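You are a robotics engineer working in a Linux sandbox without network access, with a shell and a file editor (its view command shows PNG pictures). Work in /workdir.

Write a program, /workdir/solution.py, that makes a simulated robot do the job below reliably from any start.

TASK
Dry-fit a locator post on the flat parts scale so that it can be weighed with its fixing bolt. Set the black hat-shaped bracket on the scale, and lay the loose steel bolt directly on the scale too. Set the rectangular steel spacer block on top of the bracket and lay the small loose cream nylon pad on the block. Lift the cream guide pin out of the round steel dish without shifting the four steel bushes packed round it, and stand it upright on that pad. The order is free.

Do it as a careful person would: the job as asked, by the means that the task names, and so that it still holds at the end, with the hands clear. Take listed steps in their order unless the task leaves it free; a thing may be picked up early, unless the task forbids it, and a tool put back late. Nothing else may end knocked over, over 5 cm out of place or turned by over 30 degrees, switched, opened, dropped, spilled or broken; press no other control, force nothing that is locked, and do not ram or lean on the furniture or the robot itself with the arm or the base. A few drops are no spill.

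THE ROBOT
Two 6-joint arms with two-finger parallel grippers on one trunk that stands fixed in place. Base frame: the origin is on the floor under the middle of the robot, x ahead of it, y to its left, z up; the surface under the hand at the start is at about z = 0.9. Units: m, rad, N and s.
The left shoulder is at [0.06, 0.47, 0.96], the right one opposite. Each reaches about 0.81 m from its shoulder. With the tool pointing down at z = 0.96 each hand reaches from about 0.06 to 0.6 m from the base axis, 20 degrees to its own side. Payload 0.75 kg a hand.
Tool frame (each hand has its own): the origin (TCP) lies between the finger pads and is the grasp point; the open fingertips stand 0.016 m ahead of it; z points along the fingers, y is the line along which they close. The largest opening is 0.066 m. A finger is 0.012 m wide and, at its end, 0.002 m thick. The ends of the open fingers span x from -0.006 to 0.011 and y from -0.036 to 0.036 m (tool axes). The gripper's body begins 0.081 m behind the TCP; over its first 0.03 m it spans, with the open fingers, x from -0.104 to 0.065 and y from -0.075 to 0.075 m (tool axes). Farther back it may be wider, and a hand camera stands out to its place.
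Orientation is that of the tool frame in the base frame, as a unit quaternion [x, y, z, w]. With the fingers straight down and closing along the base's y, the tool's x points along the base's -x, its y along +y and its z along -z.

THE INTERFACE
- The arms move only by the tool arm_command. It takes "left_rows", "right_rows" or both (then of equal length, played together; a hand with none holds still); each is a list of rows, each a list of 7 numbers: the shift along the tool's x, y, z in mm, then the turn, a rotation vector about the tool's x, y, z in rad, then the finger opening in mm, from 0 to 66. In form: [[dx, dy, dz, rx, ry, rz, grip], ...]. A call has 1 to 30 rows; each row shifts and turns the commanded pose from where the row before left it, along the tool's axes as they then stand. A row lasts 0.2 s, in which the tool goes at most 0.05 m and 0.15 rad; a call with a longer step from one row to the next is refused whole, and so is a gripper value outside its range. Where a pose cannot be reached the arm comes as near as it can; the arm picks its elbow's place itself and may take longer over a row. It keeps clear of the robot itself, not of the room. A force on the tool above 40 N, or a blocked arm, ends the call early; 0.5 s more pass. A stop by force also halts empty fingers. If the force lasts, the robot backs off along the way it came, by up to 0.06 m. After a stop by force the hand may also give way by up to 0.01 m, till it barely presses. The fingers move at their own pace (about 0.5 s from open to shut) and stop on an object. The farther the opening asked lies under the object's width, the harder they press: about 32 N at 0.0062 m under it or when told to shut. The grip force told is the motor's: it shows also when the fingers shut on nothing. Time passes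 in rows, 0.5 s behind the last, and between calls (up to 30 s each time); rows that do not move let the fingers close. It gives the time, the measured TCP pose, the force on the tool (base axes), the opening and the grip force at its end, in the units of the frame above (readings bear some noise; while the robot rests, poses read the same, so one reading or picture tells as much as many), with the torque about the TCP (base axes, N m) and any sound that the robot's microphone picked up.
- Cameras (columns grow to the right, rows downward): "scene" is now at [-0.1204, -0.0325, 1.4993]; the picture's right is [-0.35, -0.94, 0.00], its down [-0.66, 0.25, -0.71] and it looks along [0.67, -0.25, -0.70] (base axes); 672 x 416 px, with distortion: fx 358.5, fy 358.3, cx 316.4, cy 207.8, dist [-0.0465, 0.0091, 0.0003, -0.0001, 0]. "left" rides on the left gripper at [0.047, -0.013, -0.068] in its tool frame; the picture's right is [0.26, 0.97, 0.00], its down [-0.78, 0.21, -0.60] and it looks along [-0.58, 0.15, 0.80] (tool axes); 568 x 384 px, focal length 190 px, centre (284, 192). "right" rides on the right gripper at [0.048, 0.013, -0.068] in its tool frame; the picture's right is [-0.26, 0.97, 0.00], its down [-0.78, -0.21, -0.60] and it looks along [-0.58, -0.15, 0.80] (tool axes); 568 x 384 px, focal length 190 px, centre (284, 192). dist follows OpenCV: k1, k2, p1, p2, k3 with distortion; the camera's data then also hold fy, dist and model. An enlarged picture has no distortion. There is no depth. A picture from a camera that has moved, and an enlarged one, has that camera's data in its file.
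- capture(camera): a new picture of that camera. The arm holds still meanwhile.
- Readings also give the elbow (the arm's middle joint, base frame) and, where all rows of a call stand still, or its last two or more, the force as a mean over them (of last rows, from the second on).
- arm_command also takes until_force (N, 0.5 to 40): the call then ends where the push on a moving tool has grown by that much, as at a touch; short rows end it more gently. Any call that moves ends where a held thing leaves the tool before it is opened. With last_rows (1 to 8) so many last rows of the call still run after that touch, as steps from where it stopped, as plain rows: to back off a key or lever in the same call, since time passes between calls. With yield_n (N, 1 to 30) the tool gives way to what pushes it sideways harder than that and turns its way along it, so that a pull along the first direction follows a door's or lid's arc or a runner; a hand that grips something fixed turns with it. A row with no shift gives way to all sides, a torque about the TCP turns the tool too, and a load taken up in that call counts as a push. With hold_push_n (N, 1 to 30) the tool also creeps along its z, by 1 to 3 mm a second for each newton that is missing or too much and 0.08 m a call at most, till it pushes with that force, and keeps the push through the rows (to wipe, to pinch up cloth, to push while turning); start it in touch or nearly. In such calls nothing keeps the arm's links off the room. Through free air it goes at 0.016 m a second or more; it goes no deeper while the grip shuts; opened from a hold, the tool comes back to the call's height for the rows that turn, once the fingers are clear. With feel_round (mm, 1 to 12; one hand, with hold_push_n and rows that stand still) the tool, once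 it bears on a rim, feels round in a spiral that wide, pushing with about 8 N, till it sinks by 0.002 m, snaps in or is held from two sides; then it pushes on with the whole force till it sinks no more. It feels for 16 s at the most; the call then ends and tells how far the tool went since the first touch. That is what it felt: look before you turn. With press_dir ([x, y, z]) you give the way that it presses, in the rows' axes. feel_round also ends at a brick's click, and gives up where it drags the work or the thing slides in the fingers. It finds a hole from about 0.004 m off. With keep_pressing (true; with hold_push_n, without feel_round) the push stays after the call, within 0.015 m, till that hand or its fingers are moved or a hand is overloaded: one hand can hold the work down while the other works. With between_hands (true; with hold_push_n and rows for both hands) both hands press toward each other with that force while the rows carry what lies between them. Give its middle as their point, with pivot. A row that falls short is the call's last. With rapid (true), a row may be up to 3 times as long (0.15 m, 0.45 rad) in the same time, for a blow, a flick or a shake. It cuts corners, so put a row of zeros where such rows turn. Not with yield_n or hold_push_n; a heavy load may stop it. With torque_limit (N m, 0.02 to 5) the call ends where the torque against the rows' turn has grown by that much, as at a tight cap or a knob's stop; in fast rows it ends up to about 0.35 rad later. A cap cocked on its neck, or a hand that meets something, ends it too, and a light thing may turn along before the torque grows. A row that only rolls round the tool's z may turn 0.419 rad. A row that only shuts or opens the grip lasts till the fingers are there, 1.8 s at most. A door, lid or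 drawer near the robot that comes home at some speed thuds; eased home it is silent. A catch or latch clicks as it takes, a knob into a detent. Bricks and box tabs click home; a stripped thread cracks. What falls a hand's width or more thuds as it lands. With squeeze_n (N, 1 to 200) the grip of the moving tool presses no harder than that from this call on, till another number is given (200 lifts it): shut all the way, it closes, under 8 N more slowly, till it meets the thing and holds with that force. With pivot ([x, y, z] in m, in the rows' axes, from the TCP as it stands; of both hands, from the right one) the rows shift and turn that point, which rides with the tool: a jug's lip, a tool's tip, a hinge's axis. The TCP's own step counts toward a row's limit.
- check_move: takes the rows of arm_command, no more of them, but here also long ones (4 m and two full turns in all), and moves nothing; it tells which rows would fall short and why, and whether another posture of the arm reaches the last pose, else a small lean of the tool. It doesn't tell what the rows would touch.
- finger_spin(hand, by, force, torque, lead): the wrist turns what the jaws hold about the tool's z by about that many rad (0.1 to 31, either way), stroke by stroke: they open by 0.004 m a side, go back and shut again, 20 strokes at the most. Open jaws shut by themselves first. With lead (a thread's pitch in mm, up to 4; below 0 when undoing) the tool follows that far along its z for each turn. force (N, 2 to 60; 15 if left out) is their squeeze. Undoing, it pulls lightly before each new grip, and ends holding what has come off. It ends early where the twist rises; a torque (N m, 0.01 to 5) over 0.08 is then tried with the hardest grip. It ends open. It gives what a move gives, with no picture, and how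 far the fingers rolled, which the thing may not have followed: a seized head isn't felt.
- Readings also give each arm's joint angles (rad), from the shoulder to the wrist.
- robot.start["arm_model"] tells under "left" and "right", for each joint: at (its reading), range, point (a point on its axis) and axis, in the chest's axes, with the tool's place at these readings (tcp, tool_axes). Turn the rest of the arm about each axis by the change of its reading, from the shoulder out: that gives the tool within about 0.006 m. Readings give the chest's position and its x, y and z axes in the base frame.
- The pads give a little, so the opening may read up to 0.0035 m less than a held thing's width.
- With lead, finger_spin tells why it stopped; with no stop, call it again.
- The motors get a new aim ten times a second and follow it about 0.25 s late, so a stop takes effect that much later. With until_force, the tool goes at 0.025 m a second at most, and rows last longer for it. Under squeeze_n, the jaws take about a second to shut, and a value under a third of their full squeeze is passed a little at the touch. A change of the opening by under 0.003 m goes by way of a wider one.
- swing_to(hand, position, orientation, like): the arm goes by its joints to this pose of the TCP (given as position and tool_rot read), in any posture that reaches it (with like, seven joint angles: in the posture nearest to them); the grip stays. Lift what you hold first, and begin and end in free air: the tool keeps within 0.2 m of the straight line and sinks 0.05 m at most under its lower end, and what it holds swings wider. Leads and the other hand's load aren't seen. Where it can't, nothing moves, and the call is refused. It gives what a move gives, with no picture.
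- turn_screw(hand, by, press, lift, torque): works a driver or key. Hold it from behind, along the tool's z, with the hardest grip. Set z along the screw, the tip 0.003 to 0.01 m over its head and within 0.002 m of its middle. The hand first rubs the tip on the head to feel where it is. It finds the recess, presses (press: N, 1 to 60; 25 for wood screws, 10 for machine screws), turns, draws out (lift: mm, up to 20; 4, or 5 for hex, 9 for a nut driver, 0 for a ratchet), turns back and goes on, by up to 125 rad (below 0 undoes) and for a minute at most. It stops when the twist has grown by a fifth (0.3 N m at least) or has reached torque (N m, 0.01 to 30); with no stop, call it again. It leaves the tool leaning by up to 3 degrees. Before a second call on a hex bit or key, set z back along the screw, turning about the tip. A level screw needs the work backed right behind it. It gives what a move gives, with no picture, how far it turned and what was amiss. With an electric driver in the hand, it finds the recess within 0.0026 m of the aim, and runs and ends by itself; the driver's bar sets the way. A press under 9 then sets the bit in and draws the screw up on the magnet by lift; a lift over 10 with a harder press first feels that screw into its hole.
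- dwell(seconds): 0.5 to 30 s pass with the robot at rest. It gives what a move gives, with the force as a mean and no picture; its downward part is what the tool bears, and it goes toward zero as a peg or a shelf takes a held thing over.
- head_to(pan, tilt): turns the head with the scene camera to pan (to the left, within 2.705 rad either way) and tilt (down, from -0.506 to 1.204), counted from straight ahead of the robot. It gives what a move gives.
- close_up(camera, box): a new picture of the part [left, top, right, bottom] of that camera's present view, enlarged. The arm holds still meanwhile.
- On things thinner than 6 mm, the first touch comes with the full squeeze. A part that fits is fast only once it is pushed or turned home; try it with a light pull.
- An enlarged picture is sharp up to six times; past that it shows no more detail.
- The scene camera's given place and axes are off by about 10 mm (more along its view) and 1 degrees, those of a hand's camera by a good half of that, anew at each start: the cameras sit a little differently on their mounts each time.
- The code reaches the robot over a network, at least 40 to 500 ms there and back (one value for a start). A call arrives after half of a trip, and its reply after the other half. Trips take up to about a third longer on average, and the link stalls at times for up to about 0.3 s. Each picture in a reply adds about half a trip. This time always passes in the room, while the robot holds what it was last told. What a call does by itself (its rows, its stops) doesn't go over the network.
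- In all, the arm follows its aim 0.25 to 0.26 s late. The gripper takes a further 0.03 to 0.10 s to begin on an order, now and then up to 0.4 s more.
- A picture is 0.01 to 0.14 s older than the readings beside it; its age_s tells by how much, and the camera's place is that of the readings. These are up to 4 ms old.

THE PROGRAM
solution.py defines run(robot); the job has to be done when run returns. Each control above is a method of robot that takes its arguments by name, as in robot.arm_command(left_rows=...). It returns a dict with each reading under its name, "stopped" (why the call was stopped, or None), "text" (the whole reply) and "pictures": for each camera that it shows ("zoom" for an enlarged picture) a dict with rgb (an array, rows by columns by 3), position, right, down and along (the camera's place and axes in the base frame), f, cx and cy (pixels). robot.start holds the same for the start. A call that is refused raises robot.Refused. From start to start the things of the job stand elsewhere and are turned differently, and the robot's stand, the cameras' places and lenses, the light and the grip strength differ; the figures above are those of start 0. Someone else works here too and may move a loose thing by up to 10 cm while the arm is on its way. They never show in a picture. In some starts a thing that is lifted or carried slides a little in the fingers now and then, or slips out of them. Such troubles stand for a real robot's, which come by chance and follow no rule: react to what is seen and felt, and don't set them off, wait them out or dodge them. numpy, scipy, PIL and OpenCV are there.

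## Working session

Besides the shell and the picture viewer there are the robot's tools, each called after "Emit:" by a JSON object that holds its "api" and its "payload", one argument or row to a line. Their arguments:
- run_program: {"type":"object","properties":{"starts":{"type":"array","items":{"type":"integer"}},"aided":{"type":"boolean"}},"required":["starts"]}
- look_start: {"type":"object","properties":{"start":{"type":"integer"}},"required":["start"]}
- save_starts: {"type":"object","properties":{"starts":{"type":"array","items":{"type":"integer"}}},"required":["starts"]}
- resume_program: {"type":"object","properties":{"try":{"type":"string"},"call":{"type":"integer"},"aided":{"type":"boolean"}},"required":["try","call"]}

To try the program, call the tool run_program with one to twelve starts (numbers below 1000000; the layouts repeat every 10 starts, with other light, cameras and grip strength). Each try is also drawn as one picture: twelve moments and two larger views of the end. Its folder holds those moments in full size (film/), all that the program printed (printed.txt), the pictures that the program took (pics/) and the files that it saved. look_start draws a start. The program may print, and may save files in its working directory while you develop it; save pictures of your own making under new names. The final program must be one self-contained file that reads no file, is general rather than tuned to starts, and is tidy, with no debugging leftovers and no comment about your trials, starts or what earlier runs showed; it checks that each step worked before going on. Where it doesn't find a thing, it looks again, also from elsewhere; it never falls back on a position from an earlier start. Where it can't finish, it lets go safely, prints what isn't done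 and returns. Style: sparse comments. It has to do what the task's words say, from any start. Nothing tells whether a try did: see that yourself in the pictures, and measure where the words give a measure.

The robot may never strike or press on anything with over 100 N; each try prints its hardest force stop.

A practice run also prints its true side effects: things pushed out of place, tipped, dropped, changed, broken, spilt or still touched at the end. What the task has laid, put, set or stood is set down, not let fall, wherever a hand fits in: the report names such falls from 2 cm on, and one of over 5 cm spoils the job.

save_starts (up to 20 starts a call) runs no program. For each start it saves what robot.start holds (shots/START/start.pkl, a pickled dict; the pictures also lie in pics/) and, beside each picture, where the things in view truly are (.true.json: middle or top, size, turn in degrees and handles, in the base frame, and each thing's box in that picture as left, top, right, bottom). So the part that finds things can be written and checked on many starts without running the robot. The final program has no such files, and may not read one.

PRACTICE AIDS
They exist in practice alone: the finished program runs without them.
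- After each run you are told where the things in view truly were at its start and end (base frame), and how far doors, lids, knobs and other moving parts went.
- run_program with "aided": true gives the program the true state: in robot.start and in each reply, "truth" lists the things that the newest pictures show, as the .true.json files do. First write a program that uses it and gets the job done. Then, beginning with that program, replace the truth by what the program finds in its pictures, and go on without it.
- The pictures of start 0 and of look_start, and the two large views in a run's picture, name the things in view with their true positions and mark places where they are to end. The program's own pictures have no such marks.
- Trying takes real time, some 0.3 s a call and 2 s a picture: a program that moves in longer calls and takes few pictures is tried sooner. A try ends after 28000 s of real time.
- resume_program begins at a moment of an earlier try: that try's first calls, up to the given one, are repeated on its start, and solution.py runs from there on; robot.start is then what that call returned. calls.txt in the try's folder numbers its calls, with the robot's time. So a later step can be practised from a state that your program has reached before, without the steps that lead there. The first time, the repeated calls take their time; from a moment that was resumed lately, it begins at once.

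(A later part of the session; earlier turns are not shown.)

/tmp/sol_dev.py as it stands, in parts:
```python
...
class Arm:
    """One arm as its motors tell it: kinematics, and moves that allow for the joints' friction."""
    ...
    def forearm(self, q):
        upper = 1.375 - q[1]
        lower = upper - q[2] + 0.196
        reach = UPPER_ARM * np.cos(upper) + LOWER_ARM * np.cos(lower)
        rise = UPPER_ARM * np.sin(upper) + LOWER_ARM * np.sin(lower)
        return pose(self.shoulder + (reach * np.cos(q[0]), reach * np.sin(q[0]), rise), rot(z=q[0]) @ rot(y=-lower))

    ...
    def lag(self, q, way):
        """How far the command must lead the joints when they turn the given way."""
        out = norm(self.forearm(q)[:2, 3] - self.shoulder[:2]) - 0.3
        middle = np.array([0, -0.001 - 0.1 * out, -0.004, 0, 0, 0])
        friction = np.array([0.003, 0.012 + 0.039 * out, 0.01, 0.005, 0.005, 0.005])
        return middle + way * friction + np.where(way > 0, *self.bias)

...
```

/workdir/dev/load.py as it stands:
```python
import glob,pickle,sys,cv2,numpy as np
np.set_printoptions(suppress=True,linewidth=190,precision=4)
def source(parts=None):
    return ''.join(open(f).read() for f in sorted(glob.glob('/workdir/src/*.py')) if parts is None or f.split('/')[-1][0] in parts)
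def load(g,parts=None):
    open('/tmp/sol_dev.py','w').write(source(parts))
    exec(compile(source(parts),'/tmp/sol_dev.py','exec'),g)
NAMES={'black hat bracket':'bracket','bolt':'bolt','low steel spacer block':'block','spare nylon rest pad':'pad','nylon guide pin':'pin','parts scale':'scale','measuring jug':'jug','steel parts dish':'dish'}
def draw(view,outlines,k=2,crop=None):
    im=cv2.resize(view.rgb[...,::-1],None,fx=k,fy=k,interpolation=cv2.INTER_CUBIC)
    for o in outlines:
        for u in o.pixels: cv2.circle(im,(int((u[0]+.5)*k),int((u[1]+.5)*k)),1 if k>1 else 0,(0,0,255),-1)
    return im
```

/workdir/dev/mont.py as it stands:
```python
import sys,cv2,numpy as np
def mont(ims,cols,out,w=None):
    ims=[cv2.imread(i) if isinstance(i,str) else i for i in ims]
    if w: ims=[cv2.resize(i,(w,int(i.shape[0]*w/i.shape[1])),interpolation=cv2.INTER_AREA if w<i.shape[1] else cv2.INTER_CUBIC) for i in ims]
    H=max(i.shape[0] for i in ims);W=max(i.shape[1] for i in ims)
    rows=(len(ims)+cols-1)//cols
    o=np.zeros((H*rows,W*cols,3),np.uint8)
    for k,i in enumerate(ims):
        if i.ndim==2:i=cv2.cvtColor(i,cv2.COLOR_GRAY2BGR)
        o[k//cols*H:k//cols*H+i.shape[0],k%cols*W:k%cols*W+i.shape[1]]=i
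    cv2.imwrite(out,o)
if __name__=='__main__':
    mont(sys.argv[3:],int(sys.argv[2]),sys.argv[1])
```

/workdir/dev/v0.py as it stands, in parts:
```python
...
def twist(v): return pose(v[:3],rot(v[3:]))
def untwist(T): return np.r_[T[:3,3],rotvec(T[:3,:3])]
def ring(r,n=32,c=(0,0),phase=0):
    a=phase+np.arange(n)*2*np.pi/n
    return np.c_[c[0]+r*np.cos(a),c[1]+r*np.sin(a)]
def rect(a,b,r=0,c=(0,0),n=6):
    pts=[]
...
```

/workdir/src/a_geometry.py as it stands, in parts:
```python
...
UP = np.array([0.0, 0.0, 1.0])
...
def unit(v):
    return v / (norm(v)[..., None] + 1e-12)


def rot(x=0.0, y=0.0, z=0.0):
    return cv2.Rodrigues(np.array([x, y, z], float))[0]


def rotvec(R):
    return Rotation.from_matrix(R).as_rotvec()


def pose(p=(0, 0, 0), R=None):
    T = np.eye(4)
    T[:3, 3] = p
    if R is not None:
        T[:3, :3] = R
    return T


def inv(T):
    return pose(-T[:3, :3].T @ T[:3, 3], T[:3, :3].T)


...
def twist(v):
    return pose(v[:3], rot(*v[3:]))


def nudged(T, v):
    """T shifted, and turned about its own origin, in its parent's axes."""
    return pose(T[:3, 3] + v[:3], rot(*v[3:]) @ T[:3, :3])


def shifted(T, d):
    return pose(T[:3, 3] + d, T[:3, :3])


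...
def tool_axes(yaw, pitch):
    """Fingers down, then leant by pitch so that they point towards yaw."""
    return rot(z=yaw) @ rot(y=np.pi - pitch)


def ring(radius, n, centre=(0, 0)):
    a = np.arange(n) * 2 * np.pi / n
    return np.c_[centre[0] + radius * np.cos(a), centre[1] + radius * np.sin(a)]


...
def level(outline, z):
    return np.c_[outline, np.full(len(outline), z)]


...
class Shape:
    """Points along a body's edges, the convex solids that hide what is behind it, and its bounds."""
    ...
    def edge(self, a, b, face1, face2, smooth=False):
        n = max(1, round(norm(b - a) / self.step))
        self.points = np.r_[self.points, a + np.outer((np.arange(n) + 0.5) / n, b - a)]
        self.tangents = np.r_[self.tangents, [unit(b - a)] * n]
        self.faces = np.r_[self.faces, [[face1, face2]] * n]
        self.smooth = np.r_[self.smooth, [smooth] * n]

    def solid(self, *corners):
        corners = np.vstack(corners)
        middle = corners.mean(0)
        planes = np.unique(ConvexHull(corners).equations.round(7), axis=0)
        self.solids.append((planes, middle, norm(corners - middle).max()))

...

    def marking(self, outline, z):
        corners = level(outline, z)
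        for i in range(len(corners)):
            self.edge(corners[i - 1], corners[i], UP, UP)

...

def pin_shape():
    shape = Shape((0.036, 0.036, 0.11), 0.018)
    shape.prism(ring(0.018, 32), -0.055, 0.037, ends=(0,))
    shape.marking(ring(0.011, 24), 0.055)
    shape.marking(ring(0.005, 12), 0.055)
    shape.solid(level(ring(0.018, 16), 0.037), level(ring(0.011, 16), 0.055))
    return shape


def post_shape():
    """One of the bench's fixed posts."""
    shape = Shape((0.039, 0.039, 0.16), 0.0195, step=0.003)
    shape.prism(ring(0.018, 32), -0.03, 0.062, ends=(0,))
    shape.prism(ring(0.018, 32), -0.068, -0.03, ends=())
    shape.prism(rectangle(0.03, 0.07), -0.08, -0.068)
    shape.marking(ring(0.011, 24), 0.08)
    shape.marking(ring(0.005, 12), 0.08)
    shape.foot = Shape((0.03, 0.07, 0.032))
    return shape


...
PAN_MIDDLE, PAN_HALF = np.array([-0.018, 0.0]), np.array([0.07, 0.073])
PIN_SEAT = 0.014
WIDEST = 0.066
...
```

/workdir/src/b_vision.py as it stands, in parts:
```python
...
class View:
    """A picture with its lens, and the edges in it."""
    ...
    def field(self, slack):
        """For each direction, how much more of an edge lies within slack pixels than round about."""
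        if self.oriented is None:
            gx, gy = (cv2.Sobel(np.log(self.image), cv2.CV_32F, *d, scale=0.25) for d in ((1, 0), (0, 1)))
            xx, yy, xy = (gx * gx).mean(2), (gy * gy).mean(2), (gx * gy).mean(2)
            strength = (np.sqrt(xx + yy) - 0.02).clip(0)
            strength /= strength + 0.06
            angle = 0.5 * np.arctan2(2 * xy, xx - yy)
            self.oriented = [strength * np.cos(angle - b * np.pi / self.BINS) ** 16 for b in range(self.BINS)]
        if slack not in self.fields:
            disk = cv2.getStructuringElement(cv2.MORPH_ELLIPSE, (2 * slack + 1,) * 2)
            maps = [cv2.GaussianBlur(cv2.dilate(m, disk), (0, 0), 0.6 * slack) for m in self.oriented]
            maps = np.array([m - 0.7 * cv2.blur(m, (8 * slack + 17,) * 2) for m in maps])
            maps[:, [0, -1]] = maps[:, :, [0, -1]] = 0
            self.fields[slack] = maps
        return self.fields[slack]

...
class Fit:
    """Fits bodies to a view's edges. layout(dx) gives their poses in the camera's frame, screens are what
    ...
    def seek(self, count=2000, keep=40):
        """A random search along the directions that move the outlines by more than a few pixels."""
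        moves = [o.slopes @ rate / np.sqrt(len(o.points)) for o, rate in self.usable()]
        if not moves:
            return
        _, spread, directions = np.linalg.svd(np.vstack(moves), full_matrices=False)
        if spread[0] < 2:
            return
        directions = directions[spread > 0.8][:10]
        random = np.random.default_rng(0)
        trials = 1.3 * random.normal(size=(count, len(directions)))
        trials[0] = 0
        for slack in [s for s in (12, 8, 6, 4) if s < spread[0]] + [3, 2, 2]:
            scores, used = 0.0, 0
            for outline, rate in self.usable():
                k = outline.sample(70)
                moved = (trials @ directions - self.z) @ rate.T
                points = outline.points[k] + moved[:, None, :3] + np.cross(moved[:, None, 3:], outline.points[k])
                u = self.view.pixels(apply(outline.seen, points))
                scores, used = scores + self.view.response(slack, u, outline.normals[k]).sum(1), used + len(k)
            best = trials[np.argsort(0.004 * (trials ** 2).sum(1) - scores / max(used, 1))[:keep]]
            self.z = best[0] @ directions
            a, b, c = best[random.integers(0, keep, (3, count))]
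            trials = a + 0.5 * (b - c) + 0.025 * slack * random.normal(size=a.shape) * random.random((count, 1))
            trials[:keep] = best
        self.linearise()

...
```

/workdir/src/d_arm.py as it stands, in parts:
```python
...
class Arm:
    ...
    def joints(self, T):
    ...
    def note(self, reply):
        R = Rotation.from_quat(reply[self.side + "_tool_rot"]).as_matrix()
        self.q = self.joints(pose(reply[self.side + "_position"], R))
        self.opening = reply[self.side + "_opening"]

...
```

```bash
cd /workdir; cat > dev/t13.py <<'E'
import sys; sys.path.insert(0,'dev')
from load import *
load(globals(),'abcd')
np.set_printoptions(precision=1)
class R: start=pickle.load(open('shots/0/start.pkl','rb'))
A=Arm(R,'right')
rows=[]
for d in sys.argv[1:]:
  for side,q0,path,aim,q,pace,free in pickle.load(open(d+'/lag.pkl','rb')):
    if not free: continue
    P=np.r_[[q0],path]; way=np.zeros(6); far=np.zeros(6)
    for j in range(6):
        x=P[:,j]; k=np.flatnonzero(abs(x-x[-1])>.004)
        if len(k): way[j]=np.sign(x[-1]-x[k[-1]])
    rows.append((q,aim-q,way,pace,side))
Q,E,W=(np.array([r[i] for r in rows]) for i in range(3))
def feats(q):
    u=1.375-q[1]; l=u-q[2]+.196; T=A.pose(q); F=A.forearm(q)
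    ax=np.array([np.cos(q[0]),np.sin(q[0]),0])
    return np.array([1,np.cos(u),np.cos(l),T[:3,2]@ax])
X=np.array([feats(q) for q in Q]); res=np.full(E.shape,np.nan)
for j in range(6):
    k=W[:,j]!=0; f=X if j in(1,2) else X[:,[0,3]] if j==4 else X[:,:1]
    M=np.c_[f,f*W[:,j:j+1]]
    c=np.linalg.solve(M[k].T@M[k]+.02*np.eye(M.shape[1]),M[k].T@E[k,j]); res[k,j]=(E[:,j]-M@c)[k]
    print(j,k.sum(),1000*c,'res',round(1000*np.nanstd(res[:,j]),1))
k=~np.isnan(res).any(1); print(k.sum()); np.set_printoptions(precision=2); print(np.corrcoef(res[k].T))
C=np.array([np.r_[rot(z=-q[0])@(A.pose(q+r)[:3,3]-A.pose(q)[:3,3]),rot(z=-q[0])@rotvec(A.pose(q+r)[:3,:3]@A.pose(q)[:3,:3].T)] for q,r in zip(Q[k],res[k])])
print(1000*C.std(0)); print(np.corrcoef(C.T)); np.set_printoptions(precision=1); print(1000*C[:30])
E
python3 dev/t13.py runs/008_start0; python3 - <<'E'
import pickle
L=pickle.load(open('/workdir/runs/008_start0/log.pkl','rb'))
for i in (25,29): print(L[i][2]['text'][:900]); print([[round(x,4) for x in r] for r in L[i][1]['right_rows']])
E
```

```text
0 35 [0.2 2.7] res 1.9
1 47 [-20.9 -19.1   7.6 -12.6  17.4   1.2  -0.1   8.1] res 6.3
2 52 [ 7.1  2.4 -9.4  7.2  3.8  3.2  2.4 -5.1] res 4.7
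3 42 [-2.5  3.9] res 4.5
4 52 [ -2.  -10.8   3.5   2.3] res 3.8
5 48 [0.9 4.2] res 4.3
29
[[ 1.   -0.02 -0.24 -0.19 -0.28  0.61]
 [-0.02  1.   -0.59 -0.38  0.64  0.38]
 [-0.24 -0.59  1.   -0.04 -0.68 -0.23]
 [-0.19 -0.38 -0.04  1.   -0.01 -0.59]
 [-0.28  0.64 -0.68 -0.01  1.    0.  ]
 [ 0.61  0.38 -0.23 -0.59  0.    1.  ]]
[0.66 0.95 1.52 3.37 4.56 2.89]
[[ 1.    0.2   0.03 -0.01 -0.15 -0.19]
 [ 0.2   1.    0.41  0.63 -0.48  0.32]
 [ 0.03  0.41  1.    0.36 -0.8   0.35]
 [-0.01  0.63  0.36  1.   -0.32  0.3 ]
 [-0.15 -0.48 -0.8  -0.32  1.   -0.15]
 [-0.19  0.32  0.35  0.3  -0.15  1.  ]]
[[ -0.1   1.1   1.4   4.2  -5.   -0.9]
 [  0.4   1.6   1.1   3.6  -0.9   1.8]
 [  0.7   0.5   1.6   5.7  -3.1   4.3]
 [  1.4   0.6   1.6   1.6  -1.3   1.5]
 [  1.7   1.7   0.4  -2.4  -0.1  -0.4]
 [  1.2  -1.6   0.8  -1.5  -0.3  -5.2]
 [  0.9   0.3   1.2  -1.5  -2.6   1.4]
 [ -0.2  -1.    1.6   0.7  -3.3   1.4]
 [ -0.5   0.5   1.    1.3  -4.   -2.9]
 [  0.3  -0.1   0.6  -0.3  -2.6   1.9]
 [  0.1   0.    0.1  -0.2  -2.8   2.3]
 [ -0.6  -0.9  -1.4  -4.8   3.2   1.9]
 [ -0.4  -1.3   1.1  -7.3   3.2   2.4]
 [ -0.   -0.    1.5  -6.6  -5.1   1.5]
 [ -0.4   1.4   3.9   4.5 -13.6   1.1]
 [  0.3   0.4  -0.4   2.6   2.5  -1.5]
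 [  0.4  -1.3   0.5  -3.   -2.   -2.2]
 [ -0.2  -0.2   1.4  -3.8   0.5   0.5]
 [  0.1   0.2   0.2   1.8   1.4   0.5]
 [  0.8   1.2   0.2  -0.1  -3.3   1.5]
 [ -0.4   1.3   1.3   5.1  -3.5   3.6]
 [ -1.2  -0.7  -1.7  -0.5   9.5  -3.2]
 [  0.5   0.2  -0.8  -0.1  -1.6   0.3]
 [ -0.4  -1.4  -2.8  -5.1   4.7  -2.5]
 [  0.6  -0.9   0.3  -3.2  -0.5  -6.8]
 [  0.9  -0.8   0.6  -1.9  -0.9   1. ]
 [ -0.6  -0.7   2.2   0.4  -2.3   5.9]
 [  0.8  -1.1  -3.8  -3.4   5.8  -3.5]
 [ -0.4  -0.3  -1.4   2.3  10.4   5.2]]
t: 58.3
left_position: [0.2415, 0.4396, 1.1972]
left_tool_rot: [-0.002, 1.0, 0.003, -0.005]
left_ft_force: [0.6, -0.5, 0.3]
left_ft_torque: [0.02, 0.05, 0.01]
left_opening: 0.0659
left_finger_force: 0.1
left_joint angles: [0.168, -0.456, 0.0, 1.534, -0.003, 2.073, 0.168]
left_elbow: [-0.0171, 0.483, 1.2561]
right_position: [0.373, -0.2843, 0.9301]
right_tool_rot: [0.8, -0.564, -0.154, -0.137]
right_ft_force: [1.4, -0.8, 6.2]
right_ft_torque: [-0.13, 0.27, 0.15]
right_opening: 0.0659
right_finger_force: 0.0
right_joint angles: [0.314, 0.082, 0.0, 1.979, 0.468, 1.093, -1.822]
right_elbow: [0.1401, -0.4439, 1.2539]
right joints allow a turn about the tool's z of: [4.887, -1.222]
chest position: [-0.0, 0.0, 0.9601]
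chest axes: [[1.0, 0.0, 0.0], [0.0, 1.0, 0.0], [0.0, 0.0, 1.0]]
head pan, tilt: [-0.222, 0.761]
[[0.9507, -0.0419, 1.8937, 0.003, 0.002, -0.001, 66.0], [0.5599, 0.0963, 2.3404, -0.0004, 0.0002, 0.0004, 66.0], [0.7613, 0.157, 3.1549, -0.0005, 0.0003, 0.0005, 66.0], [0.9085, 0.2254, 3.7246, -0.0006, 0.0005, 0.0006, 66.0], [0.8916, 0.1389, 3.7436, -0.0006, 0.0004, 0.0005, 66.0], [0.7597, 0.1479, 3.156, -0.0005, 0.0004, 0.0005, 66.0], [0.5665, 0.1289, 2.3321, -0.0004, 0.0003, 0.0004, 66.0], [0.4282, 0.1078, 1.7512, -0.0003, 0.0002, 0.0003, 66.0]]
t: 66.2
left_position: [0.2414, 0.4396, 1.1973]
left_tool_rot: [-0.002, 1.0, 0.002, -0.005]
left_ft_force: [1.1, -0.8, 0.6]
left_ft_torque: [0.0, 0.06, -0.03]
left_opening: 0.0659
left_finger_force: 0.0
left_joint angles: [0.168, -0.456, 0.0, 1.534, -0.003, 2.073, 0.168]
left_elbow: [-0.0171, 0.483, 1.2561]
right_position: [0.3721, -0.2826, 0.9654]
right_tool_rot: [0.801, -0.563, -0.154, -0.131]
right_ft_force: [2.1, 1.4, -9.5]
right_ft_torque: [0.17, -0.28, -0.15]
right_opening: 0.0433
right_finger_force: 32.2
right_joint angles: [0.323, 0.035, 0.0, 1.908, 0.435, 1.203, -1.754]
right_elbow: [0.127, -0.4479, 1.258]
right joints allow a turn about the tool's z of: [4.712, -1.222]
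chest position: [-0.0, 0.0, 0.9601]
chest axes: [[1.0, 0.0, 0.0], [0.0, 1.0, 0.0], [0.0, 0.0, 1.0]]
head pan, tilt: [-0.222, 0.761]
[[-2.3019, -2.1419, -6.4511, 0.0185, 0.0027, -0.0083, 0.0], [-2.0607, -1.7134, -5.6463, 0.0144, 0.002, -0.0065, 0.0], [-1.0634, -0.1314, -2.3514, -0.0001, -0.0003, -0.0002, 0.0], [-1.2789, -0.1315, -2.8473, -0.0001, -0.0003, -0.0002, 0.0], [-1.4909, -0.1162, -3.3469, -0.0001, -0.0002, -0.0003, 0.0], [-1.6822, -0.2048, -3.7215, -0.0001, -0.0004, -0.0003, 0.0], [-1.7702, -0.1627, -3.9529, -0.0001, -0.0003, -0.0003, 0.0], [-1.7746, -0.1855, -3.9467, -0.0001, -0.0004, -0.0003, 0.0], [-1.6766, -0.172, -3.7295, -0.0001, -0.0003, -0.0003, 0.0], [-1.4936, -0.1193, -3.3451, -0.0001, -0.0002, -0.0003, 0.0], [-1.2846, -0.1577, -2.8399, -0.0001, -0.0003, -0.0003, 0.0], [-1.0598, -0.1078, -2.3568, -0.0001, -0.0002, -0.0002, 0.0], [-0.8804, -0.0741, -1.9677, -0.0001, -0.0001, -0.0002, 0.0], [-0.7805, -0.0538, -1.7521, -0.0001, -0.0001, -0.0001, 0.0]]
```

```bash
cd /workdir; cat > dev/e6.py <<'E'
def run(robot):
    np.set_printoptions(suppress=True,linewidth=200,precision=1)
    A=Arm(robot,'right'); T=pose((0.47,-0.2,1.05),tool_axes(0.5,0.6)); q0=A.joints(T)
    def show(tag,r):
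        A.note(r); P=A.pose(A.q)
        print(tag,1000*(P[:3,3]-T[:3,3]),1000*(A.q-q0),np.array(r['right_ft_force']),100*np.array(r['right_ft_torque']))
    def rows(*D): return robot.arm_command(right_rows=[[*map(float,T[:3,:3].T@d),0,0,0,66] for d in D])
    def sw(T): return robot.swing_to(hand='right',position=T[:3,3].tolist(),orientation=Rotation.from_matrix(T[:3,:3]).as_quat().tolist())
    sw(shifted(T,.04*UP)); show('swing',sw(T))
    for i in range(3): show('dwell',robot.dwell(seconds=1))
    for i in range(4): show('zero ',rows(*[np.zeros(3)]*3))
    for i in range(6):
        rows(*[10*UP]*4); show('rep  ',rows(*[-5*UP]*8))
    for i in range(4):
        show('rep1 ',rows(*[10*UP]*4,*[-5*UP]*8))
    for i in range(4):
        rows(*[10*UP]*4); show('reps ',sw(T))
    for i in range(12): show(f'-{i+1:2d}  ',rows(-UP))
E
cat src/a_geometry.py src/b_vision.py src/d_arm.py dev/e6.py > solution.py
```

```text
(no output)
```

Emit:
{"api": "run_program", "payload": {
  "starts": [0],
  "aided": true
}}

```text
start 0: the program ran to its end; ended at 71 s after 45 calls; force stops 0; side effects: none; picture: runs/009_start0/film.png
truly, at the start (base frame, m): black hat bracket middle [0.371, -0.284, 0.911], turned 108.0 degrees; parts scale pan top [0.44, -0.05, 0.918], turned 90.0 degrees; bolt middle [0.34, -0.407, 0.909], turned 107.0 degrees; low steel spacer block middle [0.484, -0.18, 0.908], turned 117.0 degrees; spare nylon rest pad middle [0.584, -0.251, 0.907], turned -162.0 degrees; nylon guide pin middle [0.468, 0.15, 0.969], turned 90.0 degrees; steel spacer bush middle [0.468, 0.188, 0.929], turned 90.0 degrees; steel spacer bush middle [0.468, 0.112, 0.929], turned 90.0 degrees; steel spacer bush middle [0.43, 0.15, 0.929], turned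 90.0 degrees; steel spacer bush middle [0.506, 0.15, 0.929], turned 90.0 degrees; parts scale middle [0.458, -0.05, 0.909], turned 90.0 degrees; steel parts dish middle [0.468, 0.15, 0.921], turned 90.0 degrees; parts scale tare button middle [0.544, 0.005, 0.919], slid to -0.0 (shut 0.0, open 0.002); measuring jug middle [0.44, -0.58, 0.972], turned 120.0 degrees
truly, at the end (base frame, m): black hat bracket middle [0.371, -0.284, 0.911], turned 108.0 degrees; parts scale pan top [0.44, -0.05, 0.918], turned 90.0 degrees; bolt middle [0.34, -0.407, 0.909], turned 107.0 degrees; low steel spacer block middle [0.484, -0.18, 0.908], turned 117.0 degrees; spare nylon rest pad middle [0.584, -0.251, 0.907], turned -162.0 degrees; nylon guide pin middle [0.468, 0.15, 0.969], turned 90.0 degrees; steel spacer bush middle [0.468, 0.188, 0.929], turned 90.0 degrees; steel spacer bush middle [0.468, 0.112, 0.929], turned 90.0 degrees; steel spacer bush middle [0.43, 0.15, 0.929], turned 90.0 degrees; steel spacer bush middle [0.506, 0.15, 0.929], turned 90.0 degrees; parts scale middle [0.458, -0.05, 0.909], turned 90.0 degrees; parts scale tare button middle [0.544, 0.005, 0.919], slid to -0.0 (shut 0.0, open 0.002); steel parts dish middle [0.468, 0.15, 0.921], turned 90.0 degrees; measuring jug middle [0.44, -0.58, 0.972], turned 120.0 degrees
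truly, parts that move: parts scale tare button slides from 0 (shut) to 2 (open) mm: -0 at the start, -0 to -0 on the way, -0 at the end
  2.9] [-2.  -1.3  3.1] [-5. 17.  4.]
zero  [-0.8  0.3 -4.3] [ 2.3  5.3  4.  -2.7  1.   3.1] [-1.8 -1.2  2.3] [-3. 16. -2.]
zero  [-0.8  0.3 -4.6] [ 2.3  5.4  4.8 -2.8  0.   3.2] [-2.4 -1.6  1.8] [-1. 18.  2.]
rep   [-0.8 -0.3 -3.4] [ 0.9  4.6  1.2 -1.3  6.   2.9] [3.  2.1 6.4] [-16.  31.   2.]
rep   [-0.5  0.2 -3.1] [ 0.7  5.   0.5  1.1  3.9 -0.4] [1.5 2.3 5.9] [-10.  33.   2.]
rep   [-0.5  0.3 -2.5] [ 1.5  6.2 -3.9 -0.6  9.6  0.8] [3.1 2.  6. ] [-11.  33.   0.]
rep   [-0.8 -0.2 -3.9] [ 0.9  6.2 -0.  -0.3  8.   2.8] [3.5 2.2 5.7] [-13.  35.   3.]
rep   [-0.6 -0.3 -3.5] [ 0.6  5.2  0.8 -1.1  5.8  2.5] [3.5 1.4 5.2] [-10.  31.  -3.]
rep   [-1.3 -0.3 -4.3] [ 2.4  5.2  2.4 -3.9  7.5  5.9] [3.5 2.5 5.6] [-14.  34.   1.]
rep1  [-1.1 -0.3 -3.5] [ 2.1  5.4 -0.5 -3.5 10.2  5.2] [5.  2.6 5.5] [-12.  34.   0.]
rep1  [-1.6 -1.2 -5. ] [ 0.2  5.1  3.3 -0.5 10.6  2.7] [5.9 2.5 4.9] [-14.  34.   4.]
rep1  [-1.6 -0.2 -3.2] [ 1.1  4.7 -1.2  2.1 12.7 -2.3] [4.6 4.  5.2] [-12.  36.  -3.]
rep1  [-1.1 -0.1 -2. ] [ 2.5  5.1 -5.2 -3.4 15.1  5.2] [4.4 2.4 6.1] [-10.  34.  -1.]
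reps  [-0.6  0.3 -2.3] [ 1.3  4.5 -1.5  0.   6.4  2.6] [2.6 2.  5.3] [-9. 28. -1.]
reps  [-0.7  0.4 -2.5] [ 1.4  4.6 -1.   0.7  5.8  0.3] [1.7 1.7 5.9] [-8. 32.  2.]
reps  [-0.6  0.2 -3. ] [ 0.8  4.7  0.6  1.   4.1 -0.2] [1.6 2.  6. ] [-9. 30. -2.]
reps  [-0.6  0.4 -2.7] [ 2.2  5.3 -1.4 -2.3  6.3  2.4] [2.6 1.3 6.5] [-7. 31. -6.]
- 1   [-1.1  0.3 -5.4] [ 2.7  5.   8.  -3.3 -2.8  4.2] [2.6 2.  5.5] [-17.  36.  -1.]
- 2   [-0.9  0.1 -6.4] [ 1.   5.3 11.2  0.  -7.1  1.3] [2.  1.5 6.4] [-18.  30.  -1.]
- 3   [-1.  -0.  -6.8] [ 1.9  5.4 12.2 -3.1 -7.4  3.6] [1.8 1.  6.5] [-17.  34.  -3.]
- 4   [-0.8  0.  -7.5] [ 1.6  6.3 13.5 -3.  -9.5  3.5] [2.5 1.  6. ] [-13.  30.  -2.]
- 5   [-1.1  0.  -8.3] [  2.1   5.9  16.7  -3.6 -12.3   4.4] [1.5 1.5 6.2] [-14.  34.  -2.]
- 6   [-1.  -0.2 -9.4] [  1.5   6.4  19.8  -3.4 -15.9   4. ] [2.1 1.1 5.4] [-14.  29.  -4.]
- 7   [ -1.3  -0.2 -10. ] [  2.    5.9  22.4  -3.9 -18.    4.9] [1.9 1.  6.2] [-13.  29.   0.]
- 8   [ -1.4  -0.6 -12.2] [  1.5   6.   29.7  -5.  -25.6   7.6] [3.1 1.7 6.2] [-16.  38.  -8.]
- 9   [ -1.1  -0.4 -12.5] [  1.9   6.5  30.8  -6.4 -28.9   8.8] [3.2 0.4 6.4] [-11.  32.  -2.]
-10   [ -1.3  -0.6 -13.9] [  1.4   7.3  33.9  -5.3 -31.    8. ] [3.  1.7 6.1] [-17.  29.  -2.]
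-11   [ -1.2  -0.6 -14.3] [  1.6   6.9  36.4  -6.7 -34.8   9.1] [1.8 3.1 5.7] [-18.  27.  -4.]
-12   [ -1.3  -0.6 -15.7] [  1.4   8.3  38.7  -5.8 -36.7   8.7] [2.9 1.5 5.3] [-16.  30.   0.]
```

```bash
cd /workdir; cat > dev/t14.py <<'E'
import sys; sys.path.insert(0,'dev')
from load import *
load(globals(),'abcd')
np.set_printoptions(precision=0)
d=sys.argv[1]
L=pickle.load(open(d+'/log.pkl','rb'))
class R: start=L[0][2]
A={s:Arm(R,s) for s in('left','right')}; cmd={}
out=[]
for i,(n,k,r) in enumerate(L):
    if n=='swing_to': s=k['hand']; cmd[s]=pose(k['position'],Rotation.from_quat(k['orientation']).as_matrix())
    elif n=='arm_command':
        s='left' if 'left_rows' in k else 'right'
        for w in k[s+'_rows']: cmd[s]=cmd[s]@twist(np.r_[np.array(w[:3])/1000,w[3:6]])
    else: continue
    a=A[s]; a.note(r); q=a.q; T=a.pose(q)
    J=np.array([np.r_[a.pose(q+e)[:3,3]-T[:3,3],rotvec(a.pose(q+e)[:3,:3]@T[:3,:3].T)] for e in 1e-5*np.eye(6)])/1e-5
    tau=J@np.r_[r[s+'_ft_force'],r[s+'_ft_torque']]
    out.append((i,s,a.joints(cmd[s])-q,tau,J,q))
E=np.array([o[2] for o in out]); Tq=np.array([o[3] for o in out]); res=[]
Q=np.array([o[5] for o in out]); u=1.375-Q[:,1]; l=u-Q[:,2]+.196
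for j in range(6):
    M=np.c_[Tq[:,j],np.ones(len(E))]
    if j in (1,2): M=np.c_[M,np.cos(u),np.cos(l)]
    c=np.linalg.lstsq(M,E[:,j],rcond=None)[0]; res.append(E[:,j]-M@c); print(j,(1000*c).round(1),round(1000*res[-1].std(),1))
res=np.array(res).T
for o,r in list(zip(out,res))[:62]: print(o[0],o[1][0],1000*r,(100*o[3]).round(),' '.join(f'{x:.1f}' for x in 1000*(r@o[4])))
E
python3 dev/t14.py runs/008_start0
```

```text
0 [-1.  1.] 2.9
1 [ -5.  58. -12. -82.] 14.2
2 [ -2.  20.  10. -23.] 5.6
3 [ 1. -2.] 5.6
4 [ 0. -5.] 6.0
5 [-37.   2.] 5.3
1 r [-6. -7.  0.  0.  9. -9.] [  24.   34. -322.   31. -211.   -1.] -3.7 -0.1 1.1 0.9 2.0 2.6
2 l [-1. -5.  0.  6.  5.  3.] [ -36.   13. -318.  -41. -129.    2.] -1.9 1.1 0.9 5.0 -0.8 -1.1
14 r [  2. -14.  -3.   2.   1.  -2.] [  22.  -33. -511.    3. -346.    1.] -2.0 -0.1 7.2 13.0 -10.0 4.5
16 r [ 3. 29.  0.  0.  3.  4.] [-13. 154. 528.  -5. 325.  -4.] 1.1 3.0 -12.7 -24.2 22.0 -1.8
18 r [ 3. 24.  1.  0.  2.  4.] [ 13.  90. 351.   6. 216.  -5.] 0.9 2.8 -10.8 -19.8 18.0 -1.2
19 r [-1. 17. -0.  7.  1. -4.] [ -31. -181. -192.   24.   -3.   -1.] 1.0 1.3 -5.5 2.1 17.8 2.3
21 r [  0.  12.  -1.   9.   3. -10.] [ -47. -211. -180.   20.   21.    4.] -0.2 1.7 -3.1 5.9 11.5 7.6
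23 r [ 3. 11. -5.  4.  4. -5.] [ -27. -182. -156.   18.   22.   -1.] 0.0 1.9 -2.1 2.2 8.5 6.5
25 r [ 8.  9. -6.  1. -1.  3.] [ -36. -194. -174.   19.   12.   -2.] 0.2 3.0 -1.7 -0.8 4.1 4.4
27 r [ 2.  9. -4.  4.  2. -1.] [  13. -172.  -13.   21.   61.    2.] 0.0 1.6 -1.8 1.9 7.5 1.7
29 r [-1.  0. -9.  6.  7. -4.] [-11. 307. 168. -40. -87.   1.] 1.1 1.3 3.0 7.5 -1.3 2.9
31 r [  0.  14. -10.  -5.   3.   6.] [  -0. -251. -203.  -18.  -42.    2.] 1.8 0.7 -4.5 -7.3 0.3 -5.7
33 r [-2. 11. -2. -5. -2.  3.] [   5. -222. -154.  -13.  -11.    0.] 2.1 -0.7 -4.8 -7.0 -0.0 -3.7
35 r [ -0.  -6.  12. -10. -13.   9.] [  43. -390. -270.  -13.  -36.   -2.] 1.2 -1.1 0.5 3.5 -10.9 -3.6
37 r [-0. -2. -2. -6.  3.  5.] [  36. -275. -318.  -40. -125.   -5.] 1.1 -0.7 2.3 -0.5 -5.6 -4.6
38 r [-0.  1. -4.  5.  3. -8.] [ -7. 419. 214.  27. -29.  -0.] -0.4 0.7 0.6 0.5 3.3 6.7
40 r [ 0. -9. -1. -2. -2.  1.] [  70.  229.  -99.   33. -198.    2.] 0.3 0.2 6.0 9.9 -9.5 0.1
41 r [-1. -8.  1. -2. 10.  5.] [ 160.   50. -361.   -9. -277.   -3.] -1.8 -2.1 2.5 -2.6 -2.8 -9.4
43 r [ 2.  9.  8. -5.  3. 13.] [  17. -146. -137.  -30.   53.   -2.] -1.7 -1.6 -3.8 -13.9 6.9 -7.6
45 r [-3.  5.  2. -5.  1.  3.] [  21. -155. -133.  -23.   58.    1.] 0.1 -1.8 -1.3 -6.9 2.2 -3.2
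47 r [-2. -2.  1. -5. -1.  4.] [  78. -207. -255.  -25.   18.    1.] 0.7 -1.0 0.7 -1.2 -5.9 -2.0
49 r [-1. -4.  1. -4. -0.  6.] [  73. -246. -209.  -18.   70.    2.] 0.6 -0.7 1.2 0.1 -7.6 -4.0
51 r [ 1. -6. -3. -2.  8.  3.] [  -9.  239.  146.   40. -114.    3.] -0.1 -0.5 3.0 -1.6 -5.4 -4.2
53 r [ 3. 14. -1. -8.  4.  5.] [   1. -232.  -62.   -9.   61.    4.] -0.1 0.0 -7.3 -16.3 0.7 -2.4
54 r [ 2.  8.  8. -8. -7.  4.] [ -28. -252. -210.  -45.  -53.    2.] 0.3 -0.1 -6.6 -10.7 -2.3 2.0
56 r [-3.  9.  2. -2.  0. -3.] [  25. -222. -111.  -31.   22.   -8.] 1.6 -1.8 -5.7 -12.0 3.2 -0.2
58 r [ -4. -16.  -6.  10.   2.  -1.] [ 223. -718. -742.  -91. -327.    1.] 1.1 0.6 10.6 22.2 -1.6 -5.3
60 r [-7. -7. -9. 10. 14. -5.] [ 215. -563. -692.  -82. -349.   -5.] 1.8 -2.4 5.5 4.4 6.7 -9.8
61 r [ 4.  0. -0. -4. -1. -1.] [ 16. 447. 184.  47. -69.   1.] -1.3 1.4 0.4 -1.6 -4.2 6.0
63 r [ 3.  1.  1. -4. -1.  2.] [-23. 410. 217.  38. -16.  -2.] -0.9 0.8 -0.4 -1.7 -2.9 2.1
64 r [ -5. -30.  -0.   5.   5.  -3.] [-174. -124. -609.   22. -555.    6.] -1.7 -2.8 15.7 15.9 -22.0 0.4
65 r [ -5. -31.   4.   8.  -2.  -6.] [-202. -107. -570.   17. -523.    7.] -1.7 -1.7 15.0 19.6 -24.6 0.9
67 r [-1.  6.  6. 10. -8. -4.] [ -72. -295. -220.   26.  -22.    4.] 0.2 1.2 -4.2 7.6 7.3 -2.3
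69 r [ 2. 10. -2.  6.  1. -3.] [  14. -295. -217.   57.  -15.    1.] -1.0 1.9 -3.8 1.9 9.5 4.2
71 r [ 3.  6. -1.  1.  0. -0.] [ -23. -299. -224.   39.  -18.    0.] -1.0 1.6 -2.7 -1.5 4.9 3.6
73 r [ 2. -1. -3.  1.  2. -3.] [-120. -402. -371.   26.  -85.   -8.] -0.1 1.1 1.5 2.3 -3.0 5.2
75 r [ 0.  0. -9.  8.  8. -1.] [  4. 469. 217. -55. -71.  -6.] -0.2 1.6 3.2 7.9 2.1 3.1
77 r [  4. -10.  -2.  -9.  -3.   8.] [  35.  306.  -38.   31. -179.    3.] -0.0 1.1 6.7 8.1 -16.3 -2.3
78 r [ 1. 10.  0. -7. -4.  6.] [ -15. -238. -189.  -24.  -36.    2.] 1.2 0.3 -5.4 -7.8 -1.1 -3.0
80 r [-3. 17.  5.  1. -4. -2.] [ 33. -37. 127.  12. 135.   0.] 0.6 -1.0 -10.9 -14.0 12.0 0.1
82 r [-1.  1. -9. -1.  7. -3.] [100. 505. 258.  88. -30.   7.] 1.2 0.0 2.3 -0.2 -1.9 -0.3
84 r [  5. -23.  -6. -11.  -0.   7.] [  62.  -23. -582.  -32. -474.    0.] 0.1 2.1 15.5 19.0 -25.8 0.7
86 r [  3. -18.   0.   0.  -2.   4.] [  66.   78. -270.    4. -283.   -0.] -1.2 1.7 9.9 17.1 -11.6 0.4
87 r [ 3.  4. -9.  0.  9. -5.] [-37. 419. 227.  19. -16.   1.] -1.0 1.0 0.4 -4.7 2.0 5.3
89 r [ 2.  4. -7.  0.  9.  1.] [-71. 357. 193.  19. -13.   6.] -0.8 0.4 -0.4 -4.3 4.1 -1.4
90 r [ -3. -22.  -8.   6.  -1.  -6.] [  31.  -79. -626.    2. -480.   -1.] 0.3 -0.7 15.5 15.2 -27.1 2.4
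92 r [ -1.   1.  14.   2. -14.  -2.] [  64. -328. -249.    9.  -50.   -8.] -0.5 -0.4 -4.8 0.5 1.8 0.8
94 r [ 0.  1.  5. -5. -8.  5.] [  47. -356. -250.   23.  -41.    4.] 0.3 -0.6 -1.8 -2.1 -2.7 -3.3
96 r [  4. -17.   7.  -5.  -8.  11.] [ -46.  115. -266.   -5. -235.    2.] -0.5 1.2 7.8 7.1 -17.2 -5.6
98 r [  0.   3.  12.   5. -13.  -0.] [   1. -244. -121.   -6.   14.   -7.] -1.1 0.3 -4.9 3.5 2.9 -1.2
100 r [-0.  5.  8.  4. -2. -2.] [  17. -201.  -10.  -30.   47.  -18.] -2.1 -0.5 -5.8 -1.9 11.7 0.1
102 r [-1. -0. -4.  5.  4. -5.] [  2. 487. 259.  -3.  -0.  -1.] 0.0 0.5 1.2 3.1 1.0 2.6
104 r [ 5. 36. -1.  4.  1. -3.] [ 75. 237. 610. -59. 426.   5.] -1.3 3.7 -19.6 -20.4 28.6 8.5
106 r [ 2. 16.  5.  4. -3. -2.] [ 43. -70. 152.   4. 179.   1.] -1.3 1.3 -10.4 -8.9 15.6 2.3
108 r [ -2.  -2. -10.   3.   5.  -0.] [ -67.  358.   22.  -46. -159.   -1.] 1.0 0.5 5.0 7.5 -3.9 0.1
110 r [ 0.  2.  3. -1.  1. -2.] [ -32. -350. -276.   26.  -59.   -0.] -0.5 -0.6 -2.6 -5.3 3.3 2.0
112 r [ 1. 17.  6.  3.  3.  1.] [ 26. -50. 153.  -1. 138.   2.] -2.1 -0.2 -11.6 -15.0 22.1 0.9
113 r [-2. -1. -2.  2.  2. -1.] [ 58. 398. 208. -11. -25.  -1.] 0.5 -0.6 1.2 2.2 0.5 -0.9
115 r [ -7. -16.   8.  -5.  10.   0.] [  36.   10. -328.   54. -201.   -6.] -6.5 -0.5 0.2 -3.7 3.5 -9.3
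116 l [ -1. -18.  -4.   1.  -6.   3.] [  15.  -97. -594.    3. -444.    4.] -0.8 0.3 11.0 -21.8 -18.8 -4.0
118 l [ -3. -29.  -1.   4.  -5.  -3.] [ -39. -206. -574.   -8. -478.    6.] -2.3 1.5 14.7 -26.1 -23.4 0.2
120 l [ -3. -14.   4.   4.  -5.  -4.] [   4.   60. -134.   -4. -185.    3.] -1.3 0.5 5.6 -10.0 -11.4 1.8
```

```bash
cd /workdir; time python3 -m cProfile -s cumtime dev/replay.py runs/008_start0 40 | grep -A32 "function calls" | cut -c1-150 | grep -v "replay.py\|built-in method builtins.exec"
```

```text
         6476272 function calls (6460144 primitive calls) in 52.236 seconds

   Ordered by: cumulative time

   ncalls  tottime  percall  cumtime  percall filename:lineno(function)
        1    0.000    0.000   50.779   50.779 sol_dev.py:1437(run)
        1    0.000    0.000   50.779   50.779 sol_dev.py:1348(run)
        1    0.003    0.003   50.754   50.754 sol_dev.py:1332(work)
        1    0.000    0.000   29.677   29.677 sol_dev.py:1259(survey)
       30    0.004    0.000   25.338    0.845 sol_dev.py:1391(_observe)
       31    0.005    0.000   25.259    0.815 sol_dev.py:1380(_fit)
       31    0.005    0.000   25.255    0.815 sol_dev.py:434(__init__)
       30    0.003    0.000   24.881    0.829 sol_dev.py:853(observe)
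        7    0.006    0.001   23.556    3.365 sol_dev.py:955(find)
       31    1.101    0.036   18.907    0.610 sol_dev.py:460(seek)
        7    2.012    0.287   17.046    2.435 sol_dev.py:520(sweep)
      280    8.423    0.030   15.982    0.057 sol_dev.py:358(field)
       10    0.001    0.000   12.688    1.269 sol_dev.py:1227(look)
      273    0.179    0.001   11.324    0.041 sol_dev.py:378(response)
     4575    0.879    0.000   10.777    0.002 sol_dev.py:404(__init__)
        2    0.000    0.000    7.127    3.563 sol_dev.py:1285(pick)
        1    0.000    0.000    7.012    7.012 sol_dev.py:1311(put)
       65    0.000    0.000    6.492    0.100 {built-in method builtins.any}
       14    0.000    0.000    6.491    0.464 sol_dev.py:963(<genexpr>)
        7    0.001    0.000    6.491    0.927 sol_dev.py:965(confirm)
    17073    2.600    0.000    6.127    0.000 sol_dev.py:151(hides)
      300    0.017    0.000    5.931    0.020 sol_dev.py:452(project)
      269    0.003    0.000    5.273    0.020 sol_dev.py:457(usable)
      155    0.478    0.003    3.935    0.025 sol_dev.py:487(refine)
     4575    0.396    0.000    3.770    0.001 sol_dev.py:146(seen_from)
real	0m52.559s
user	0m59.338s
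sys	0m9.576s
```

```bash
cd /workdir; python3 - <<'E'
import pickle,cv2,sys
sys.path.insert(0,'dev')
from mont import mont
L=pickle.load(open('runs/008_start0/log.pkl','rb'))
ims=[cv2.imdecode(list(L[i][2]['pictures'].values())[0]['rgb'],1)[...,::-1] for i in (26,48,99,111,126,136,142,156,159)]
mont(ims,3,'view/a.png',480)
E
```

```text
(no output)
```

View /workdir/view/a.png

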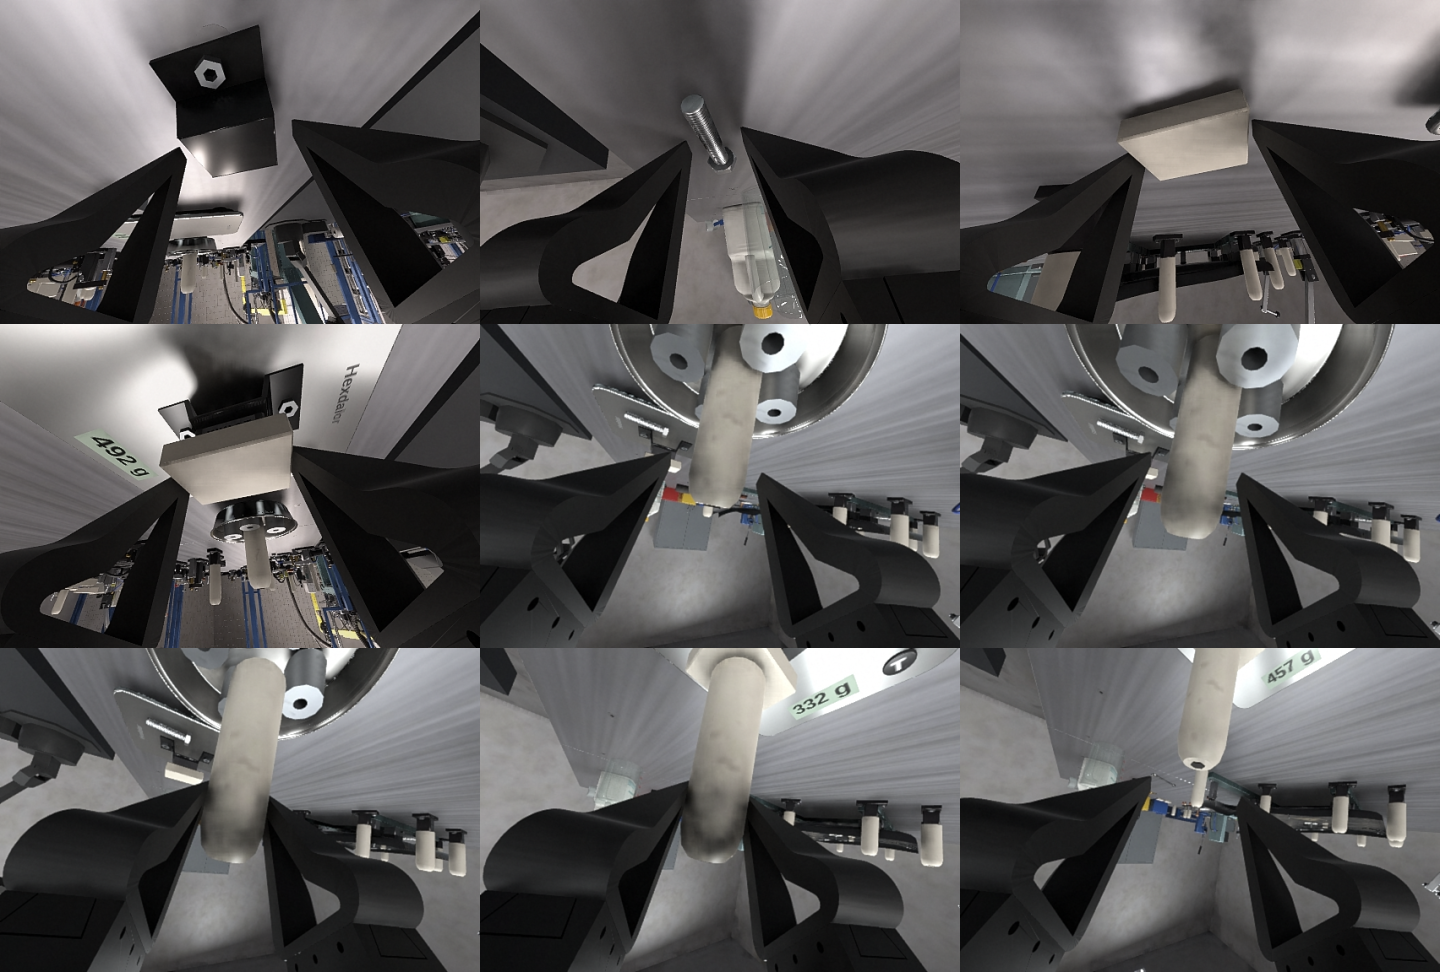

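```bash
cd /workdir; python3 - <<'E'
s=open('src/a_geometry.py').read()
a=s.index('def pin_shape'); b=s.index('def post_shape')
s=s[:a]+'''def pin_shape():
    shape = Shape((0.036, 0.036, 0.11), 0.018)
    shape.turned(PIN_PROFILE)
    shape.marking(ring(0.005, 12), 0.055)
    return shape


'''+s[b:]
s=s.replace('''    def marking(self''','''    def turned(self, profile, n=48):
        rims = [level(ring(radius, n), z) for radius, z in profile]
        for low, high in zip(rims, rims[1:]):
            walls = unit(np.cross(np.roll(low, -1, 0) - low, high - low))
            for i in range(n):
                self.edge(low[i], high[i], walls[i - 1], walls[i], True)
                for rim, end, face in ((low, rims[0], -UP), (high, rims[-1], UP)):
                    if rim is end:
                        self.edge(rim[i - 1], rim[i], walls[i - 1], face)
        self.solid(*(rim[::3] for rim in rims))

    def marking(self''')
s=s.replace("PIN_SEAT = 0.014","PIN_PROFILE = ((0.018, -0.055), (0.018, 0.037), (0.0171, 0.0445), (0.0148, 0.0505), (0.011, 0.055))\nPIN_SEAT = 0.014")
s=s.replace('''def nudged(T, v):''','''def untwist(T):
    return np.r_[T[:3, 3], rotvec(T[:3, :3])]


def nudged(T, v):''')
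open('src/a_geometry.py','w').write(s)
s=open('src/b_vision.py').read()
old=s[s.index("            angle = 0.5"):s.index("        if slack not in self.fields")]
s=s.replace(old,'''            angle = np.arctan2(2 * xy, xx - yy)
            along = [0.5 + 0.5 * np.cos(angle - b * 2 * np.pi / self.BINS) for b in range(self.BINS)]
            self.oriented = [strength * cv2.pow(share, 8) for share in along]
''')
s=s.replace("if spread[0] < 2:","if spread[0] < 3.5:").replace("+ [3, 2, 2]:","+ [2, 2, 2]:").replace("for s in (12, 8, 6, 4) if s < spread[0]]","for s in (12, 8, 4) for _ in range(2) if s < 1.5 * spread[0]]")
open('src/b_vision.py','w').write(s)
E
cat > dev/t15.py <<'E'
import sys,time; sys.path.insert(0,'dev')
from load import *
from mont import mont
from scipy.optimize import minimize
load(globals(),'abc')
L=pickle.load(open('runs/008_start0/log.pkl','rb'))
ims=[]
for i in (126,136,142,156):
    p=L[i][2]['pictures']['left']; v=View(dict(p,rgb=cv2.imdecode(p['rgb'],1)))
    t=[t for t in L[i][2]['truth'] if 'pin' in t['name']][0]
    T=inv(v.told)@pose(t['centre']); t0=time.time()
    f=Fit(v,[pin_shape()],lambda dx:(T@twist(dx))[None],np.diag([.008,.008,.008,.05,.05,1e-6]))
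    print(f.agreement,f.shift,time.time()-t0)
    ims.append(draw(v,f.outlines,3)[0:850,650:1050])
mont(ims,4,'view/a.png')
E
python3 dev/t15.py
```

```text
[0.7441] [-0.0007 -0.0085 -0.0016  0.016   0.0025 -0.    ] 0.9408748149871826
[0.7643] [-0.0001 -0.009  -0.0017  0.012   0.0044  0.    ] 1.3288824558258057
[0.8936] [ 0.0003 -0.0085 -0.0019  0.0237  0.0053  0.    ] 0.847059965133667
[0.9191] [ 0.0047 -0.0057 -0.0056  0.0349 -0.0049 -0.    ] 0.8131184577941895
```

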